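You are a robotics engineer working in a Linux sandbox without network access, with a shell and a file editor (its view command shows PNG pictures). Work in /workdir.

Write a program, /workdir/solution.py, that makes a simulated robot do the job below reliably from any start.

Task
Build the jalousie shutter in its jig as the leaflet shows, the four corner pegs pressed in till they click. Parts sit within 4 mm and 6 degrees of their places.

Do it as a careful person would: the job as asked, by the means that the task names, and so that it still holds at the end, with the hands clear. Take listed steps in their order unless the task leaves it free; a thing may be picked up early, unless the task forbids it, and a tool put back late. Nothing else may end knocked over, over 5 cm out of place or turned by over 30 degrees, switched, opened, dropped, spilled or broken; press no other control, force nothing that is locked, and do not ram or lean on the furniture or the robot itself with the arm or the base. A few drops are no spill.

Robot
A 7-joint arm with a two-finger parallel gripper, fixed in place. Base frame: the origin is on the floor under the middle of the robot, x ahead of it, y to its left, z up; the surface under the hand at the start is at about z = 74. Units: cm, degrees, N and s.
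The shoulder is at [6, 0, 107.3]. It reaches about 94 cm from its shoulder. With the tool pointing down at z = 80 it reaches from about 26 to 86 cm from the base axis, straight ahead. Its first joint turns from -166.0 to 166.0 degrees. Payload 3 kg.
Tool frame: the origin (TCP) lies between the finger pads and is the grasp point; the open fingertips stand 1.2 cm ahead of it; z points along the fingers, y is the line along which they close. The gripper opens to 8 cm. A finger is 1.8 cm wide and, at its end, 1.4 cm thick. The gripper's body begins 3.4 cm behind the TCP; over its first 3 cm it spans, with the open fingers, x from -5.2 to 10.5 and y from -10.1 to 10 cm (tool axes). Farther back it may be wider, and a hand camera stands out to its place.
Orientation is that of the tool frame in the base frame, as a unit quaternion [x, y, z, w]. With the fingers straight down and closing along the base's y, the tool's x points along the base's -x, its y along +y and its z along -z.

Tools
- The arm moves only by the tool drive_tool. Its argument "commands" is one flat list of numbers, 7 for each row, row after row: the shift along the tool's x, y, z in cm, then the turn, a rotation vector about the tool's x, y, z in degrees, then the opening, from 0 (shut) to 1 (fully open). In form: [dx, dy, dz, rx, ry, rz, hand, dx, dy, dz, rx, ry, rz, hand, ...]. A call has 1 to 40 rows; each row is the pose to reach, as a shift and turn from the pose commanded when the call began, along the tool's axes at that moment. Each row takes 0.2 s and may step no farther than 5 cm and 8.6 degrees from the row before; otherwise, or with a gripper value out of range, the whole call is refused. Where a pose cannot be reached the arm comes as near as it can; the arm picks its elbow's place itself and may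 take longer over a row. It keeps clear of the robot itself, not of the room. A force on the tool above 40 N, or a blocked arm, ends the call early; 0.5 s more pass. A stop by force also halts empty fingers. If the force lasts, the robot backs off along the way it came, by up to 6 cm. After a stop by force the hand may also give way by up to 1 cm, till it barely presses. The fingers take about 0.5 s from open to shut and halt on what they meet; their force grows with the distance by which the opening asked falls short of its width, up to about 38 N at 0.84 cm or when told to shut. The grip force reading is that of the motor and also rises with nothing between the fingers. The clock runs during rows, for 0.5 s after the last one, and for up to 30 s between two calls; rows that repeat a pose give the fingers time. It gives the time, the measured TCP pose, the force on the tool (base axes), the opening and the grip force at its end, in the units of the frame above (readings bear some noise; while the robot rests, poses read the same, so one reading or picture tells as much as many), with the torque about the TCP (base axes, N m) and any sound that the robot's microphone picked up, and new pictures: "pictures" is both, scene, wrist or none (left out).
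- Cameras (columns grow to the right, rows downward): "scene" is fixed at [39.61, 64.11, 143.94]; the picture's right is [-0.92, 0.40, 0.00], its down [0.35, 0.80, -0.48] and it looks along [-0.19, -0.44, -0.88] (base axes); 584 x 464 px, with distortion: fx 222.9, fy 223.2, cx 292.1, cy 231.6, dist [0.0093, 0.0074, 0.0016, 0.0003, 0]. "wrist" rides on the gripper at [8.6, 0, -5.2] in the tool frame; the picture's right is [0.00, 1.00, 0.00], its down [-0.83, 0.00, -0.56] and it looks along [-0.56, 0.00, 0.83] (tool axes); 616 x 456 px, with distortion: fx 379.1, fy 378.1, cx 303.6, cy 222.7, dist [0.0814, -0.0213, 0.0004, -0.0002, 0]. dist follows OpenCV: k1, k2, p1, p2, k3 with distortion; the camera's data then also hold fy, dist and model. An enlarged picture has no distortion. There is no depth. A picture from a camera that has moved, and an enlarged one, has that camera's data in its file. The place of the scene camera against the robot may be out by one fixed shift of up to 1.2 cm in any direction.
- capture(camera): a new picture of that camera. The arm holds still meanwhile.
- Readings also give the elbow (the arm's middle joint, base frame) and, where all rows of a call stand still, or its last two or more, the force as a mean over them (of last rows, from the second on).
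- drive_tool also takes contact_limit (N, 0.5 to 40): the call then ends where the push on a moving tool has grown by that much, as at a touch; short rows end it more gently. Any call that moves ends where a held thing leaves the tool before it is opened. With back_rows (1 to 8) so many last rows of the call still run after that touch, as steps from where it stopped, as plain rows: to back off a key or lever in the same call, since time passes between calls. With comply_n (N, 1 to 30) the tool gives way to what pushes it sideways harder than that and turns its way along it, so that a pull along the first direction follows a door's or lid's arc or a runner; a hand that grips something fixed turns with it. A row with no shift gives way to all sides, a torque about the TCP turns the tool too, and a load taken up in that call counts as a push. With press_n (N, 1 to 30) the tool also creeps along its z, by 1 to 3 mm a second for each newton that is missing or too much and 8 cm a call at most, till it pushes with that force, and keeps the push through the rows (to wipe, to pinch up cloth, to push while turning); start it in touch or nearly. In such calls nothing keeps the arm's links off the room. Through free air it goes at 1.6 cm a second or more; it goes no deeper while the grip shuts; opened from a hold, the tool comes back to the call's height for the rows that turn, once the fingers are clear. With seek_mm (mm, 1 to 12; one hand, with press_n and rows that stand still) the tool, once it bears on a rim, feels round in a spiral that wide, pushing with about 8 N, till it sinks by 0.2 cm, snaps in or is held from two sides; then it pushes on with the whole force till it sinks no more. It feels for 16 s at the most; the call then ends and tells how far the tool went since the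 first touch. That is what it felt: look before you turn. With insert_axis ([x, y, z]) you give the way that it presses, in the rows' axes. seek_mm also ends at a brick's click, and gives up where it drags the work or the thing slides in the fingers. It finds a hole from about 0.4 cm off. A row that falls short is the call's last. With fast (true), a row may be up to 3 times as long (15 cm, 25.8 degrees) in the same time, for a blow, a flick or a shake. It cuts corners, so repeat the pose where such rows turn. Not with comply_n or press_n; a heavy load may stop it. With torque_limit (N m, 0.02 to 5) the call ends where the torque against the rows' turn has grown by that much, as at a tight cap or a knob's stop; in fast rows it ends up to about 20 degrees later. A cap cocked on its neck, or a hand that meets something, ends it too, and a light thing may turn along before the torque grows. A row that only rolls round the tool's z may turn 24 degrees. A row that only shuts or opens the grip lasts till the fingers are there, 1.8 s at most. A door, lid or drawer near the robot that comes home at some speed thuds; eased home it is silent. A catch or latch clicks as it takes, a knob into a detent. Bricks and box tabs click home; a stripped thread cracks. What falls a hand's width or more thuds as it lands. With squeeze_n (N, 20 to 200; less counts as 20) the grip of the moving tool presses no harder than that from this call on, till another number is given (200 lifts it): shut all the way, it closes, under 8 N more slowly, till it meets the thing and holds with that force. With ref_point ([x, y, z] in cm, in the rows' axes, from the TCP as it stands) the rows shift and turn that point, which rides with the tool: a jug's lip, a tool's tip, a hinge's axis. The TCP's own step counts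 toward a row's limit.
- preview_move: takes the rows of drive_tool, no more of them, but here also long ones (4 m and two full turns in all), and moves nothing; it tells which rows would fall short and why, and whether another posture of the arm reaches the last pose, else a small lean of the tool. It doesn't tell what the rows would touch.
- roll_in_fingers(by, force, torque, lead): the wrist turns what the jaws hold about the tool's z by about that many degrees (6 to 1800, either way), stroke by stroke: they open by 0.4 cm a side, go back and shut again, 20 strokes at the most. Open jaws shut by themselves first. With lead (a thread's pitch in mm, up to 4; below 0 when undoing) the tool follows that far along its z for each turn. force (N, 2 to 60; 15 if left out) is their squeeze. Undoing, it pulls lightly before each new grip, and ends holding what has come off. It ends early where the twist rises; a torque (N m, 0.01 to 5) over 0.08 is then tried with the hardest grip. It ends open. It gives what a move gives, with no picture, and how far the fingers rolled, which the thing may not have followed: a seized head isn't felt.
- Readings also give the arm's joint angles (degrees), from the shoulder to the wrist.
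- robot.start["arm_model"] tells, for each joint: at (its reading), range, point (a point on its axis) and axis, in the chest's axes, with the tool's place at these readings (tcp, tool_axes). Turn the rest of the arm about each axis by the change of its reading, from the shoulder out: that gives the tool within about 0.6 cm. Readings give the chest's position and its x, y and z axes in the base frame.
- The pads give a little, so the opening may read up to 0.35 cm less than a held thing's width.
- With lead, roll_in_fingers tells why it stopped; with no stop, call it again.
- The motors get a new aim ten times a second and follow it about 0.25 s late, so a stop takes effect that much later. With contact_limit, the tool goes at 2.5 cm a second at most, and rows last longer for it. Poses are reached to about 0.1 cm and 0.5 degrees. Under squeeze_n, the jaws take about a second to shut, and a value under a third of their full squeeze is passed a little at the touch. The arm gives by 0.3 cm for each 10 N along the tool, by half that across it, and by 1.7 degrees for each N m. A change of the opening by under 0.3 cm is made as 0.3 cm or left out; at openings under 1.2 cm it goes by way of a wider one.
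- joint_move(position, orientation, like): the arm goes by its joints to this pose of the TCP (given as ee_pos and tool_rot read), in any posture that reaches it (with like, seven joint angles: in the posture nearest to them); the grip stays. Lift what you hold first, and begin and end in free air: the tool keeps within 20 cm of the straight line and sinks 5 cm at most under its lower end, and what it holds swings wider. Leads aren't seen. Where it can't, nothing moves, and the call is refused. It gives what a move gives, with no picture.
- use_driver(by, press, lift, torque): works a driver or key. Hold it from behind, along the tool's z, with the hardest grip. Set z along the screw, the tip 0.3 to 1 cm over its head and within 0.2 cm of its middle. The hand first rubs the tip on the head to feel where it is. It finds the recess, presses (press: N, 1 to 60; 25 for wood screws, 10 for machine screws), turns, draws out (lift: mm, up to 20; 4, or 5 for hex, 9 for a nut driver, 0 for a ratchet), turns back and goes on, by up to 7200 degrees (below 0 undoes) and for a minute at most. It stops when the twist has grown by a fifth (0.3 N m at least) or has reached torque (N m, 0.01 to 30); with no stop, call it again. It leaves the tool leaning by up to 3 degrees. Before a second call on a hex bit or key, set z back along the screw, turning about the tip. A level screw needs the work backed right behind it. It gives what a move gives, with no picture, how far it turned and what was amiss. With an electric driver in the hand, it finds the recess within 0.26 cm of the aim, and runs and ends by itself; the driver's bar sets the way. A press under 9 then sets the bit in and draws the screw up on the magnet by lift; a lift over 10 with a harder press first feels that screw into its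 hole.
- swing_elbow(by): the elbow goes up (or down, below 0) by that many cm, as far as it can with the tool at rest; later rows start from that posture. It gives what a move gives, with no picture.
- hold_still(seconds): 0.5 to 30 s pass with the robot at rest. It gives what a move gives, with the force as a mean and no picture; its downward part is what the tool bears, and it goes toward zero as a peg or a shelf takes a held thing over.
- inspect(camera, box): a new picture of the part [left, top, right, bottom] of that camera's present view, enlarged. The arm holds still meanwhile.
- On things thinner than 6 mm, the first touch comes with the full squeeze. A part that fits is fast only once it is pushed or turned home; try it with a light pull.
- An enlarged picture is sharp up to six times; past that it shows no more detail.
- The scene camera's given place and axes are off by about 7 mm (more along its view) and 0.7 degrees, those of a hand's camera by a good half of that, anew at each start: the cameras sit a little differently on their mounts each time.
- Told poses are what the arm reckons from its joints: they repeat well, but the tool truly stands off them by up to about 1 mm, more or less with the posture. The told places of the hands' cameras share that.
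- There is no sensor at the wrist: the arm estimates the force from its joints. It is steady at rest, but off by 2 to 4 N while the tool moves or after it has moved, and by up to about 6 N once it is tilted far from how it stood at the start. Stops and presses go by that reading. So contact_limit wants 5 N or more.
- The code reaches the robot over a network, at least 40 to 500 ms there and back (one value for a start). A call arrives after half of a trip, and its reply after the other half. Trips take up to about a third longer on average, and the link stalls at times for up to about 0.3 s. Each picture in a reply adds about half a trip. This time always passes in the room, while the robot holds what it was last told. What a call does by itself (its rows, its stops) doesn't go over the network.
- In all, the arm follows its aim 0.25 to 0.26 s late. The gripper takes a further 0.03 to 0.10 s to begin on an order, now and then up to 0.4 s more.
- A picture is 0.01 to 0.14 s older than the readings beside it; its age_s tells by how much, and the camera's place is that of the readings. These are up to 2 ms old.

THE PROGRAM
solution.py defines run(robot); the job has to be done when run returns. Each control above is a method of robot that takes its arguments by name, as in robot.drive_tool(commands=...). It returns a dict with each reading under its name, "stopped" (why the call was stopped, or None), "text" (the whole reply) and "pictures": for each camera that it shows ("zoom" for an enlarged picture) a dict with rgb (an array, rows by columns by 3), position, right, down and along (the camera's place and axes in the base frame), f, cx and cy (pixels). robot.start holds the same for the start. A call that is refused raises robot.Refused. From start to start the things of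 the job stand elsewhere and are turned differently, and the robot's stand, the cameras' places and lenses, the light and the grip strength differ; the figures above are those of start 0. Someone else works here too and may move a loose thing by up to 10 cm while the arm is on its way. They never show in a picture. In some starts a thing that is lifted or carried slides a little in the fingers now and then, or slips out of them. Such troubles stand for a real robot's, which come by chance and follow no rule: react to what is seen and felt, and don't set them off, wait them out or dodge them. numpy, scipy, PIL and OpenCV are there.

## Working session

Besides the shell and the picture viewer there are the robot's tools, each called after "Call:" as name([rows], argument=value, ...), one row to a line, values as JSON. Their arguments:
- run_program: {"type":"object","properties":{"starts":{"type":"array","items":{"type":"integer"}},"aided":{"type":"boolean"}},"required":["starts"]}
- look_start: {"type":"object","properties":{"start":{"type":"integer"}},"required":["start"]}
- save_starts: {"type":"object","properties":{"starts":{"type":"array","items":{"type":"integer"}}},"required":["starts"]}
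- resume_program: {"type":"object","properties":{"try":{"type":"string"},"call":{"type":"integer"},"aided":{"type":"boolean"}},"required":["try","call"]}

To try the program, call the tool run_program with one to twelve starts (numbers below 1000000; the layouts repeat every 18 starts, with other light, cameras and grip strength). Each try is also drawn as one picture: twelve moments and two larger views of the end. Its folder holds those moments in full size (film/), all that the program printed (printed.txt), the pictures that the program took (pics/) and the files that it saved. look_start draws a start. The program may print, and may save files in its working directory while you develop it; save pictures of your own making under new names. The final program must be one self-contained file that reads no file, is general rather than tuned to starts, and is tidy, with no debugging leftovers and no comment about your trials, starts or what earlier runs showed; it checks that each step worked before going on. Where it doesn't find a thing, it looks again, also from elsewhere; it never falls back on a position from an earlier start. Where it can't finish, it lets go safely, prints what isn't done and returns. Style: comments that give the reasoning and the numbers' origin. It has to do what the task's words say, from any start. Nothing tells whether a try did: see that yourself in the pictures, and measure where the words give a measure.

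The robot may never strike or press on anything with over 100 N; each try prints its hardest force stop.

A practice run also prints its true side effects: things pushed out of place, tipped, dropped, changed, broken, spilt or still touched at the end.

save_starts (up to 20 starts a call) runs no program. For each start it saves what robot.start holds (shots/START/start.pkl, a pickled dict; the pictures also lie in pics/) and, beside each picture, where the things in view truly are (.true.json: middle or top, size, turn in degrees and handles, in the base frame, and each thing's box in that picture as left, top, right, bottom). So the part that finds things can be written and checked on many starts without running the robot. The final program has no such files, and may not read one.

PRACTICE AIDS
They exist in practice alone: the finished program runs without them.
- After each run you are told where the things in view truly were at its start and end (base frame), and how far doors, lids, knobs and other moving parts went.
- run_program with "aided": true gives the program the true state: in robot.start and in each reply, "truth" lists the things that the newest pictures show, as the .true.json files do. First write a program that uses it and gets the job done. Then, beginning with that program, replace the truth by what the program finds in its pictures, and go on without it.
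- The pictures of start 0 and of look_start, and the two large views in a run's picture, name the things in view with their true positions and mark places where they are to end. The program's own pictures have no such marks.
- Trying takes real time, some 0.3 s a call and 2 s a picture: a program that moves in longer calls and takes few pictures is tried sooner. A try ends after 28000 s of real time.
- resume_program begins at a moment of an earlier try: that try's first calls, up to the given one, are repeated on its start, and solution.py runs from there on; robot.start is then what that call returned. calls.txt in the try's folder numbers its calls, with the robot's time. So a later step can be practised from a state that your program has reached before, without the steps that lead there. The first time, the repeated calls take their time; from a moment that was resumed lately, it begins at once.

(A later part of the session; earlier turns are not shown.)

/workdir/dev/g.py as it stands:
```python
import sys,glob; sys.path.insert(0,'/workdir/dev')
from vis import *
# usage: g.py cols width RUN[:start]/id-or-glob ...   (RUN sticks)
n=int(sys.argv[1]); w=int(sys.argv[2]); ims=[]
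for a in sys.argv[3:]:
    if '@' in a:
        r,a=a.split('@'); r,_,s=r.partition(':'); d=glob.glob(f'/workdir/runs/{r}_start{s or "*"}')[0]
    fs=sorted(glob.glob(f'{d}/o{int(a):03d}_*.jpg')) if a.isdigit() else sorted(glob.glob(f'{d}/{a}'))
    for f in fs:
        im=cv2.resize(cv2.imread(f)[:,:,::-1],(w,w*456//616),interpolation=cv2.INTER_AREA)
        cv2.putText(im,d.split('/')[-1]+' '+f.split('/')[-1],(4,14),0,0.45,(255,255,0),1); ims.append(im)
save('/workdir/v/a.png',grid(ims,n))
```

```bash
cd /workdir && ls runs/036_start7/*.jpg | head -40; sed -n 1,70p runs/036_start7/log.txt | cut -c1-260
```

```text
runs/036_start7/o001_close.jpg
runs/036_start7/o002_held.jpg
runs/036_start7/o003_held.jpg
runs/036_start7/o004_hover.jpg
runs/036_start7/o005_roll.jpg
runs/036_start7/o006_roll.jpg
runs/036_start7/o007_roll.jpg
runs/036_start7/o008_roll.jpg
runs/036_start7/o009_roll.jpg
runs/036_start7/o010_roll.jpg
runs/036_start7/o011_roll.jpg
runs/036_start7/o012_roll.jpg
runs/036_start7/o013_survey.jpg
runs/036_start7/o014_survey.jpg
runs/036_start7/o015_hunt.jpg
runs/036_start7/o016_hunt.jpg
runs/036_start7/o017_hunt.jpg
runs/036_start7/o018_close.jpg
runs/036_start7/o019_held.jpg
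runs/036_start7/o020_held.jpg
runs/036_start7/o021_hover.jpg
runs/036_start7/o022_roll.jpg
runs/036_start7/o023_roll.jpg
runs/036_start7/o024_roll.jpg
runs/036_start7/o025_roll.jpg
runs/036_start7/o026_roll.jpg
runs/036_start7/o027_roll.jpg
runs/036_start7/o028_roll.jpg
runs/036_start7/o029_roll.jpg
runs/036_start7/o030_survey.jpg
runs/036_start7/o031_survey.jpg
runs/036_start7/o032_hunt.jpg
runs/036_start7/o033_hunt.jpg
runs/036_start7/o034_hunt.jpg
runs/036_start7/o035_close.jpg
runs/036_start7/o036_held.jpg
runs/036_start7/o037_held.jpg
runs/036_start7/o038_hover.jpg
runs/036_start7/o039_roll.jpg
runs/036_start7/o040_roll.jpg
=== step 2 stile 365.9 state 0
plan stile 16.1 grasp [-11.    1.3  -0. ] lean (array([-90.,  -0.,   0.]), np.float64(7.016709298534879e-15)) [np.float64(3.8), 0.5]
  t=401.0 [35.47 34.32 82.25] miss [-0.09 -0.01  0.02  0.19  0.01  0.19] F [-1.6, 0.2, 0.6] op 4.77 0.0 j [ 62  14 -11 147   8  20  88] {'pictures': 'wrist'}  
track stile [-0.   -0.06 -0.01 -0.   -0.04  0.  ] 0.99
  [ o001_close ]
  t=402.8 [35.57 34.19 81.62] miss [ 0.07  0.04  0.04  0.08  0.05 -0.24] F [1.8, -0.4, -0.2] op 4.77 0.0 j [ 61  15 -11 146   8  19  88] {}  
  t=406.1 [35.67 34.28 76.94] miss [ 0.08 -0.05  0.04  0.08  0.05 -0.24] F [1.6, -1.8, 2.2] op 4.77 0.0 j [ 58  23  -7 144  12  12  85] {'contact_limit': 6.0}  
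  t=407.3 [35.65 34.28 76.93] miss [ 0.04 -0.02  0.02  0.01 -0.07 -0.17] F [2.2, -1.2, 1.9] op 3.77 29.1 j [ 58  23  -7 144  12  12  85] {}  
  t=410.0 [35.56 34.26 86.82] miss [-0.02 -0.04 -0.03  0.03 -0.3  -0.16] F [0.6, 0.1, -1.4] op 3.77 29.6 j [ 63   6 -13 147   4  26  91] {'pictures': 'wrist'}  
tight [ 0.05  0.01  0.   -0.04 -0.03  0.08] 0.99
  [ o002_held ]
  t=416.5 [37.81 36.1  87.96] miss [-0.1   0.04  0.   -0.03 -0.02  0.35] F [1.3, -3.8, -2.5] op 3.77 28.5 j [ 69   9 -12 142 -74  40  46] {'pictures': 'wrist'}  
tight [ 0.06  0.08 -0.01 -0.04  0.08  0.37] 1.0
  [ o003_held ]
register [-0.09 -0.02 -0.01  0.04 -0.11 -0.03]
  [ o004_hover ]
  t=420.7 [37.74 36.23 81.4 ] miss [-0.03  0.05  0.01 -0.33  0.07 -0.05] F [0.2, -2.9, -1.8] op 3.77 28.8 j [ 72  21 -16 138 -80  36  56] {'contact_limit': 10}  
  t=423.3 [37.68 36.31 78.34] miss [ 0.03  0.09  0.17 -0.46  0.35 -0.26] F [-0.4, -3.3, 1.3] op 3.77 28.7 j [ 72  26 -15 136 -83  34  61] {'contact_limit': 6.0} stopped in row 10: the force on the tool changed by as much as was asked; the commanded pose now li
  t=424.6 [37.7  36.3  78.35] miss [ 0.03  0.11  0.16  0.15  0.08 -0.1 ] F [-0.4, -3.5, 1.7] op 3.77 29.4 j [ 72  26 -15 136 -82  34  60] {'contact_limit': 6.0} stopped in row 2: the force on the tool changed by as much as was asked; the commanded pose now lie
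stand up stile 270 43 [   5.88   -6.03   -0.06 -149.95] [-1.75 11.03  3.66] [ 0.31 11.03  4.48]
  t=426.0 [37.51 36.41 78.47] miss [ 0.06  0.03  0.02 -0.04  0.08 -0.09] F [1.1, -1.2, 0.2] op 3.96 0.4 j [ 70  25 -15 136 -81  32  58] {}  
  [ o005_roll ]
  t=427.1 [37.19 36.46 78.54] miss [ 0.02  0.03 -0.07  0.1   0.14 -0.02] F [0.9, -4.3, 0.8] op 4.37 0.1 j [ 68  24 -14 137 -77  28  54] {}  
  [ o006_roll ]
  t=428.3 [36.59 36.6  78.87] miss [ 0.   -0.01  0.05 -0.11 -0.06  0.08] F [1.4, -2.2, -1.0] op 4.88 0.1 j [ 65  23 -12 138 -71  24  46] {}  
  [ o007_roll ]
  t=429.4 [36.12 36.74 79.11] miss [ 0.02 -0.01 -0.02 -0.13  0.32 -0.08] F [0.8, -2.0, -0.4] op 5.37 0.1 j [ 61  22 -10 139 -63  20  37] {}  
  [ o008_roll ]
  t=430.5 [35.58 36.82 79.54] miss [-0.04 -0.01  0.07 -0.16  0.08  0.01] F [1.0, -2.3, 0.3] op 5.88 0.1 j [ 55  20  -5 141 -52  18  25] {}  
  [ o009_roll ]
  t=431.7 [35.2  37.01 79.89] miss [ 0.04  0.04  0.01  0.04 -0.12  0.22] F [1.3, -2.2, 2.0] op 6.37 0.1 j [ 48  20   2 142 -40  18  12] {}  
  [ o010_roll ]
  t=432.8 [34.7  37.18 80.3 ] miss [ 0.08 -0.02 -0.01  0.18  0.2  -0.43] F [1.5, -0.6, 0.3] op 6.86 0.0 j [ 40  19  10 142 -27  18   0] {}  
  [ o011_roll ]
  t=433.9 [34.23 37.2  80.85] miss [-0.02 -0.05  0.06 -0.03 -0.11 -0.25] F [1.7, 0.6, 1.2] op 7.37 0.1 j [ 32  19  18 142 -16  21 -11] {}  
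  [ o012_roll ]
  t=435.6 [34.32 37.1  84.88] miss [-0.06  0.08  0.08 -0.07  0.01 -0.07] F [0.1, 0.3, 1.1] op 7.37 0.2 j [ 29  12  22 144 -10  26 -15] {}  
MISHAP t 435.6 pic 12 at [  8.05 -17.61   9.73 -60.39]
  t=438.4 [ 40.21  45.5  110.21] miss [-0.12  0.03 -0.06 -0.18  0.44  0.36] F [0.9, -1.3, 0.1] op 7.97 0.1 j [ 33  20  23  85  -3 100  11] {'pictures': 'wrist'}  
  t=439.4 [ 40.22  45.49 110.19] miss [-0.01  0.04 -0.03 -0.08  0.25  0.08] F [0.9, -1.2, 0.2] op 7.97 0.0 j [ 33  21  23  85  -3 100  11] {'swing': 1}  ['out of reach, approached as far as the arm can: row 1']
track block [-0.08 -0.05  0.01  0.   -0.    0.08] 0.9
search stile []
  [ o013_survey ]
  t=441.6 [ 40.89  46.47 104.35] miss [ 0.   -0.02  0.06  0.13 -0.26 -0.34] F [1.5, 0.0, 0.6] op 7.97 0.1 j [33 23 21 90  2 91 23] {'pictures': 'wrist'}  
  t=442.6 [ 40.88  46.47 104.36] miss [ 0.01  0.02  0.03 -0.04  0.1  -0.07] F [1.4, -0.1, 0.5] op 7.97 0.0 j [33 23 21 90  2 91 23] {'swing': 1}  ['out of reach, approached as far as the arm can: row 1']
track block [-0.02  0.02  0.01 -0.    0.    0.01] 0.99
  [ o014_survey ]
  t=446.0 [36.11 49.71 98.62] miss [-0.01 -0.    0.02  0.15 -0.22 -0.2 ] F [1.5, 0.1, 0.5] op 7.97 0.1 j [ 40  12  17 117   8  52  81] {'pictures': 'wrist'}  
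  t=451.4 [41.48 40.7  98.67] miss [-0.    0.02  0.08  0.13 -0.18  0.08] F [0.1, -1.3, 0.6] op 7.97 0.1 j [ 29   9  22 120 -11  61 -33] {'pictures': 'wrist'}  
  t=452.4 [41.48 40.69 98.69] miss [ 0.01  0.01  0.05 -0.1  -0.05 -0.03] F [0.0, -1.2, 0.4] op 7.97 0.1 j [ 29   9  22 120 -11  61 -33] {'swing': 1}  ['out of reach, approached as far as the arm can: row 1']
hunt stile 0.85 [ 6.91 -5.44  1.34 54.09 88.13 88.99]
  [ o015_hunt ]
  [ o016_hunt ]
  [ o017_hunt ]
=== step 2 stile 452.4 state 1
plan stile 19.2 grasp [-11.    1.7  -0. ] lean (array([-90.,  -0.,   0.]), np.float64(7.016709298534879e-15)) [np.float64(3.8), 0.5]
  t=485.5 [38.69 36.08 82.21] miss [ 0.01  0.02 -0.04  0.12  0.06 -0.05] F [0.4, 0.4, 0.0] op 4.77 0.1 j [ 29  18  17 140 -14  23 -14] {'pictures': 'wrist'}  
track stile [-0.04  0.02 -0.03  0.   -0.06 -0.  ] 1.0
  [ o018_close ]
  t=487.2 [38.65 36.   81.65] miss [-0.04  0.04 -0.02  0.12  0.06 -0.09] F [0.9, 0.6, 1.1] op 4.77 0.1 j [ 30  19  16 140 -15  23 -13] {}  
  t=490.0 [38.67 36.03 78.24] miss [-0.    0.02  0.04  0.12  0.06 -0.09] F [1.9, -0.1, 0.1] op 4.77 0.2 j [ 32  24  13 138 -18  19 -11] {'contact_limit': 6.0}  
  t=491.1 [38.67 36.03 78.24] miss [-0.    0.02  0.03  0.09  0.04 -0.06] F [1.4, -1.0, 1.3] op 3.77 29.1 j [ 32  24  13 138 -18  19 -11] {}  
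  t=493.7 [38.59 36.02 87.19] miss [-0.04  0.01 -0.04 -0.12 -0.1   0.05] F [1.2, -0.1, -1.4] op 3.77 29.2 j [ 27  10  21 140  -8  30 -18] {'pictures': 'wrist'}  
tight [ 0.05  0.09  0.01  0.05 -0.03  0.53] 0.95
  [ o019_held ]
  t=497.0 [37.39 36.41 88.49] miss [ 0.07  0.04  0.03  0.06  0.19 -0.32] F [-0.3, -2.6, -0.9] op 3.77 29.0 j [ 47   9  12 142 -77  47  49] {'pictures': 'wrist'}  
tight [ 0.04  0.06 -0.01  0.06  0.05  0.38] 0.98
  [ o020_held ]
register [-0.08 -0.03 -0.01  0.05 -0.1   0.02]
  [ o021_hover ]
```

```bash
cd /workdir && cat src/a_shapes.py
```

```text
"""Builds the jalousie shutter: rails, stiles, slats, cover strips, corner pegs.

Everything is found by laying wire models of the parts over the hand camera's pictures. The jig
leaves about 1 mm of play, so the camera's mount is calibrated on the jig first, and before each
placing the held part and the jig are measured in one and the same picture.

Units are cm, degrees and N. Poses are 4 x 4 matrices. The jig's frame has its origin in the middle
of the plate's top, x along the long side to the robot's right and y away from the robot. A part's
frame has its origin in the part's middle, x along it and z up.
"""
import itertools

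import cv2
import numpy as np
from numpy.linalg import inv, norm
from scipy.spatial import ConvexHull
from scipy.spatial.transform import Rotation


# ---------------------------------------------------------------------------------------------
# Poses
# ---------------------------------------------------------------------------------------------

def shift(x=0.0, y=0.0, z=0.0):
    pose = np.eye(4)
    pose[:3, 3] = x, y, z
    return pose


def turn(x=0.0, y=0.0, z=0.0):
    pose = np.eye(4)
    pose[:3, :3] = Rotation.from_rotvec([x, y, z], degrees=True).as_matrix()
    return pose


def from_six(six):
    """The pose for a shift and a rotation vector, or the poses for rows of them."""
    six = np.array(six, float)
    poses = np.tile(np.eye(4), (*six.shape[:-1], 1, 1))
    poses[..., :3, 3] = six[..., :3]
    poses[..., :3, :3] = Rotation.from_rotvec(six[..., 3:], degrees=True).as_matrix()
    return poses


def offset(origin, pose):
    """Shift and rotation vector that lead from origin to pose, along origin's axes."""
    step = inv(origin) @ pose
    return np.r_[step[:3, 3], Rotation.from_matrix(step[:3, :3]).as_rotvec(degrees=True)]


def apply(pose, points):
    return np.asarray(points, float) @ pose[:3, :3].T + pose[:3, 3]


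def apply_each(poses, points):
    return points @ poses[:, :3, :3].transpose(0, 2, 1) + poses[:, None, :3, 3]


def bearing(vector):
    return np.degrees(np.arctan2(vector[1], vector[0]))


def wrap(angle, low=-180.0):
    return (angle - low) % 360 + low


def raised(pose, by):
    return shift(z=by) @ pose


def at_height(pose, z):
    return raised(pose, z - pose[2, 3])


def box_distance(points, boxes):
    """Distance of each point from the nearest of the boxes [[low, high], ...]; below 0 inside."""
    beyond = np.maximum(boxes[:, 0] - points[:, None], points[:, None] - boxes[:, 1])
    return (norm(np.maximum(beyond, 0), axis=2) + np.minimum(beyond.max(2), 0)).min(1)


def behind(points, eye, boxes, margin):
    """Which points the boxes, grown by margin, hide from the eye."""
    ray = (eye - points)[:, None] + 1e-9
    near = (boxes[:, 0] - margin - points[:, None]) / ray
    far = (boxes[:, 1] + margin - points[:, None]) / ray
    enter, leave = np.minimum(near, far).max(2), np.maximum(near, far).min(2)
    return ((leave > np.maximum(enter, 0)) & (enter < 1)).any(1)


# ---------------------------------------------------------------------------------------------
# The kit. Its measures were taken from close pictures of the parts.
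# ---------------------------------------------------------------------------------------------

PLATE = 1.0                      # thickness of the jig's plate
FRAME = 3.8                      # height of rails and stiles; their half laps are half of it
POST = 4.2                       # the corner posts stand 0.4 over the frame and hold the strips too
HOLE_X, HOLE_Y = 15.3, 8.6       # peg holes, which are also the middle lines of rails and stiles
HOLE_RADIUS = 0.45
SLOT_LEAN = 40.0                 # the leaflet shows the slats leaning to the right, to +x
SLOT_WIDTH = 0.68
SLOTS = -10.8 + 2.7 * np.arange(9)       # x of each slot's middle line at the height SLOT_LEVEL
SLOT_LEVEL = 2.05                        # there a seated slat has its middle
SHANK, SHANK_WIDTH = 4.4, 0.8             # of a peg
RACK_PITCH, PEG_PITCH = 2.4, 4.0
SAMPLE = 0.1                     # spacing of the points on a wire model's edges
X, Y, Z = np.eye(3)


def box(x, y, z):
    return np.sort(np.array([x, y, z], float).T, axis=0)


def centred(size):
    return np.array([-np.array(size) / 2, np.array(size) / 2])


def line(start, end, normal, other=None, smooth=False):
    """Samples of an edge, as rows of point, tangent, the normals of its two faces and a flag.

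    A smooth edge is a facet's border on a round thing: it only shows as the outline.
    """
    start, end = np.array(start, float), np.array(end, float)
    length = norm(end - start)
    count = max(1, round(length / SAMPLE))
    points = start + (np.arange(count)[:, None] + 0.5) / count * (end - start)
    rest = np.r_[(end - start) / length, normal, normal if other is None else other, smooth]
    return np.hstack([points, np.tile(rest, (count, 1))])


def box_edges(boxes, rounding=0.0):
    """The convex edges of the solid that the boxes make up; rounded ones seem to lie a bit inward."""
    rows = []
    for (low, high), axis, a, b in itertools.product(boxes, range(3), (-1, 1), (-1, 1)):
        along, first, second = np.roll(np.eye(3), -axis, axis=0)
        first, second = a * first, b * second
        middle, half = (low + high) / 2, (high - low) / 2
        corner = middle + (first + second) * half
        edge = line(corner - along * half, corner + along * half, first, second)
        for side in (first - second, second - first):
            edge = edge[box_distance(edge[:, :3] + 0.01 * side, boxes) > 0]
        edge[:, :3] -= rounding * (first + second)
        rows.append(edge)
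    return np.vstack(rows)


def ring(centre, radius, face, flank=None, smooth=False):
    """A level circle between two faces whose normals are given as (outward, upward)."""
    rows = []
    for angle in np.linspace(0, 2 * np.pi, round(2 * np.pi * radius / SAMPLE), endpoint=False):
        out = np.cos(angle) * X + np.sin(angle) * Y
        normals = [n[0] * out + n[1] * Z for n in (face, flank or face)]
        rows.append(np.r_[centre + radius * out, np.cross(Z, out), *normals, smooth])
    return np.array(rows)


def cylinder(radius, low, high, count=36):
    rows = []
    for angle in np.arange(count) * 2 * np.pi / count:
        before, out, after = (np.cos(a) * X + np.sin(a) * Y
                              for a in angle + np.array([-1, 0, 1]) * np.pi / count)
        rows.append(line(radius * out + low * Z, radius * out + high * Z, before, after, True))
    return np.vstack(rows)


def holes(x, low, high):
    return np.vstack([ring(np.array([end * x, 0, z]), HOLE_RADIUS, (0, up))
                      for end in (-1, 1) for z, up in ((low, -1), (high, 1))])


class Shape:
    """A wire model: edge samples, boxes for what it hides or blocks, points that show its colour."""

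    def __init__(self, name, colour, boxes, edges, core):
        self.name, self.colour = name, colour
        self.boxes, self.edges, self.core = np.array(boxes), edges, np.array(core, float)
        self.corners = np.array([corner for low, high in self.boxes for corner in itertools.product(*zip(low, high))])
        self.size = np.ptp(self.corners, axis=0)


def along_x(half, y=(0.0,), z=0.0):
    return [(x, across, z) for x in np.linspace(-half, half, 9) for across in y]


def rail_shape():
    boxes = np.array([box((-10, 10), (-1.7, 1.7), (-1.9, 0)), box((-7.15, 7.15), (-1.7, 1.7), (0, 1.9))])
    edges = np.vstack([box_edges(boxes), holes(HOLE_Y, -1.9, 0)])
    return Shape('rail', 'blue', boxes, edges, along_x(7.0, (-1.0, 1.0), -0.5))


def stile_shape(side):
    """A stile whose slots open to side * y and lean to +x; side 0 leaves the slots out."""
    boxes = np.array([box((-17, 17), (-1.4, 1.4), (0, 1.9)), box((-13.57, 13.57), (-1.4, 1.4), (-1.9, 0))])
    edges = np.vstack([box_edges(boxes), holes(HOLE_X, 0, 1.9)])
    if side:
        # A slot is 0.9 deep. Its mouth runs from 0.75 to 2.0 past the slot's middle, and the
        # overhanging lip stands at 0.88, 0.1 under the top.
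        mouth = ((edges[:, None, 0] - SLOTS > 0.7) & (edges[:, None, 0] - SLOTS < 2.05)).any(1)
        edges = edges[~(mouth & (side * edges[:, 1] > 1.3) & (edges[:, 2] > 1.8))]
        lips = [line((x + 0.88, side * 0.6, 1.8), (x + 0.88, side * 1.3, 1.8), Z) for x in SLOTS]
        backs = [line((x + 0.95, side * 0.5, 1.9), (x + 1.65, side * 0.5, 1.9), Z) for x in SLOTS]
        edges = np.vstack([edges, *lips, *backs])
    return Shape('stile', 'blue', boxes, edges, along_x(14.0, (-0.6, 0.6), 1.2))


def strip_shape():
    boxes = np.array([centred((34, 2.8, 1.0))])
    edges = np.vstack([box_edges(boxes), holes(HOLE_X, -0.5, 0.5)])
    return Shape('cover strip', 'blue', boxes, edges, along_x(14.0, (-0.6, 0.6)))


def slat_shape():
    boxes = np.array([centred((15.8, 0.6, 3.8))])
    edges = box_edges(boxes, 0.012)
    edges[abs(edges[:, 3]) < 0.5, 12] = 1        # rounded by 1 mm, the short edges are only crisp as outlines
    return Shape('slat', 'white', boxes, edges, along_x(7.0, z=1.2))


def peg_shape():
    # The shank is 0.8 by 4.4, the head 1.6 by 1.4, chamfered to 1.2 at its top.
    boxes = [box((-0.35, 0.35), (-0.35, 0.35), (-2.9, 1.5)), box((-0.7, 0.7), (-0.7, 0.7), (1.5, 2.9))]
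    edges = np.vstack([cylinder(0.8, 1.55, 2.55), cylinder(0.4, -2.5, 1.5),
                       ring(2.9 * Z, 0.6, (0, 1), (0.83, 0.55)),
                       ring(2.6 * Z, 0.8, (0.83, 0.55), (1, 0), True),
                       ring(1.5 * Z, 0.8, (1, 0), (0, -1)),
                       ring(-2.9 * Z, 0.29, (0.95, -0.3), (0, -1))])
    return Shape('peg', 'wood', boxes, edges, [(0, 0, z) for z in (-2, -1, 0, 1, 1.7, 2.1, 2.5)])


def jig_shape():
    boxes = [box((-18.4, 18.4), (-11.4, 11.4), (-PLATE, 0))]
    for end in (-1, 1):
        boxes.append(box((end * 12.9, end * 13.5), (-3, 3), (0, 0.3)))
        for side in (-1, 1):
            boxes.append(box((end * 17.1, end * 18.3), (side * 7.1, side * 11.3), (0, POST)))
            boxes.append(box((end * 14.1, end * 17.1), (side * 10.1, side * 11.3), (0, POST)))
    boxes = np.array(boxes)
    return Shape('jig', 'wood', boxes, box_edges(boxes, 0.025), along_x(16.0, (-9.0, 0.0, 9.0)))


RAIL, STRIP, SLAT, PEG, JIG = rail_shape(), strip_shape(), slat_shape(), peg_shape(), jig_shape()
STILE, SLOTTED = stile_shape(0), {side: stile_shape(side) for side in (-1, 1)}
KIT = {RAIL: 2, STILE: 2, SLAT: 9, STRIP: 2, PEG: 4}
# The holders, with their origins on the table. Slats stand on the rack's floor, 0.8 up, between
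# teeth; pegs stand 0.4 up in their block.
RACK_BOXES = np.array([box((-5.0, 5.0), (-11.1, 11.1), (0, 1.85))])
BLOCK_BOXES = np.array([box((-7.7, 7.7), (-1.7, 1.7), (0, 2.6))])
RACK_SEATS = [shift(0, RACK_PITCH * (i - 4), 0.8 + 1.9) for i in range(9)]
BLOCK_SEATS = [shift(PEG_PITCH * (i - 1.5), 0, 0.4 + 2.9) for i in range(4)]


class Thing:
    def __init__(self, shape, pose):
        self.shape, self.pose = shape, pose

    @property
    def corners(self):
        return apply(self.pose, self.shape.corners)

    def distance(self, points):
        return box_distance(apply(inv(self.pose), points), self.shape.boxes)

    def roll(self):
        """The quarter turns about its length, in degrees, by which it lies off its feet."""
        return max((0, 90, 180, 270), key=lambda roll: (self.pose @ turn(x=roll))[2, 2])

    def section(self):
        """Its width and height as it lies."""
        return self.shape.size[[2, 1]] if self.roll() % 180 else self.shape.size[1:]


def holder_shape(part, seats):
    """A holder with parts in these seats. The rack shows by its slats, the block by itself too."""
    name, boxes = ('rack', RACK_BOXES) if part is SLAT else ('block', BLOCK_BOXES)
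    if not seats:
        return Shape(name, 'wood', boxes, box_edges(boxes), [])
    edges = np.vstack([part.edges + np.r_[seat[:3, 3], np.zeros(10)] for seat in seats])
    solids = np.vstack([boxes] + [part.boxes + seat[:3, 3] for seat in seats])
    if part is SLAT:
        edges, core = edges[edges[:, 2] > 3.0], np.vstack([apply(s, part.core[::2]) for s in seats])
    else:
        edges, core = np.vstack([edges[edges[:, 2] > 2.7], box_edges(boxes)]), along_x(6.8, (-0.8, 0.8), 2)
    return Shape(name, part.colour, solids, edges, core)
```

```bash
cd /workdir && python3 dev/g.py 3 560 '036_start7@o02[1-9]*.jpg'
```

```text
Traceback (most recent call last):
  File "/workdir/dev/g.py", line 7, in <module>
    r,a=a.split('@'); r,_,s=r.partition(':'); d=glob.glob(f'/workdir/runs/{r}_start{s or "*"}')[0]
                                                ~~~~~~~~~~~~~~~~~~~~~~~~~~~~~~~~~~~~~~~~~~~~~~~^^^
IndexError: list index out of range
```

```bash
cd /workdir && python3 dev/g.py 3 560 '036@o02[1-9]*.jpg'
```

```text
(no output)
```

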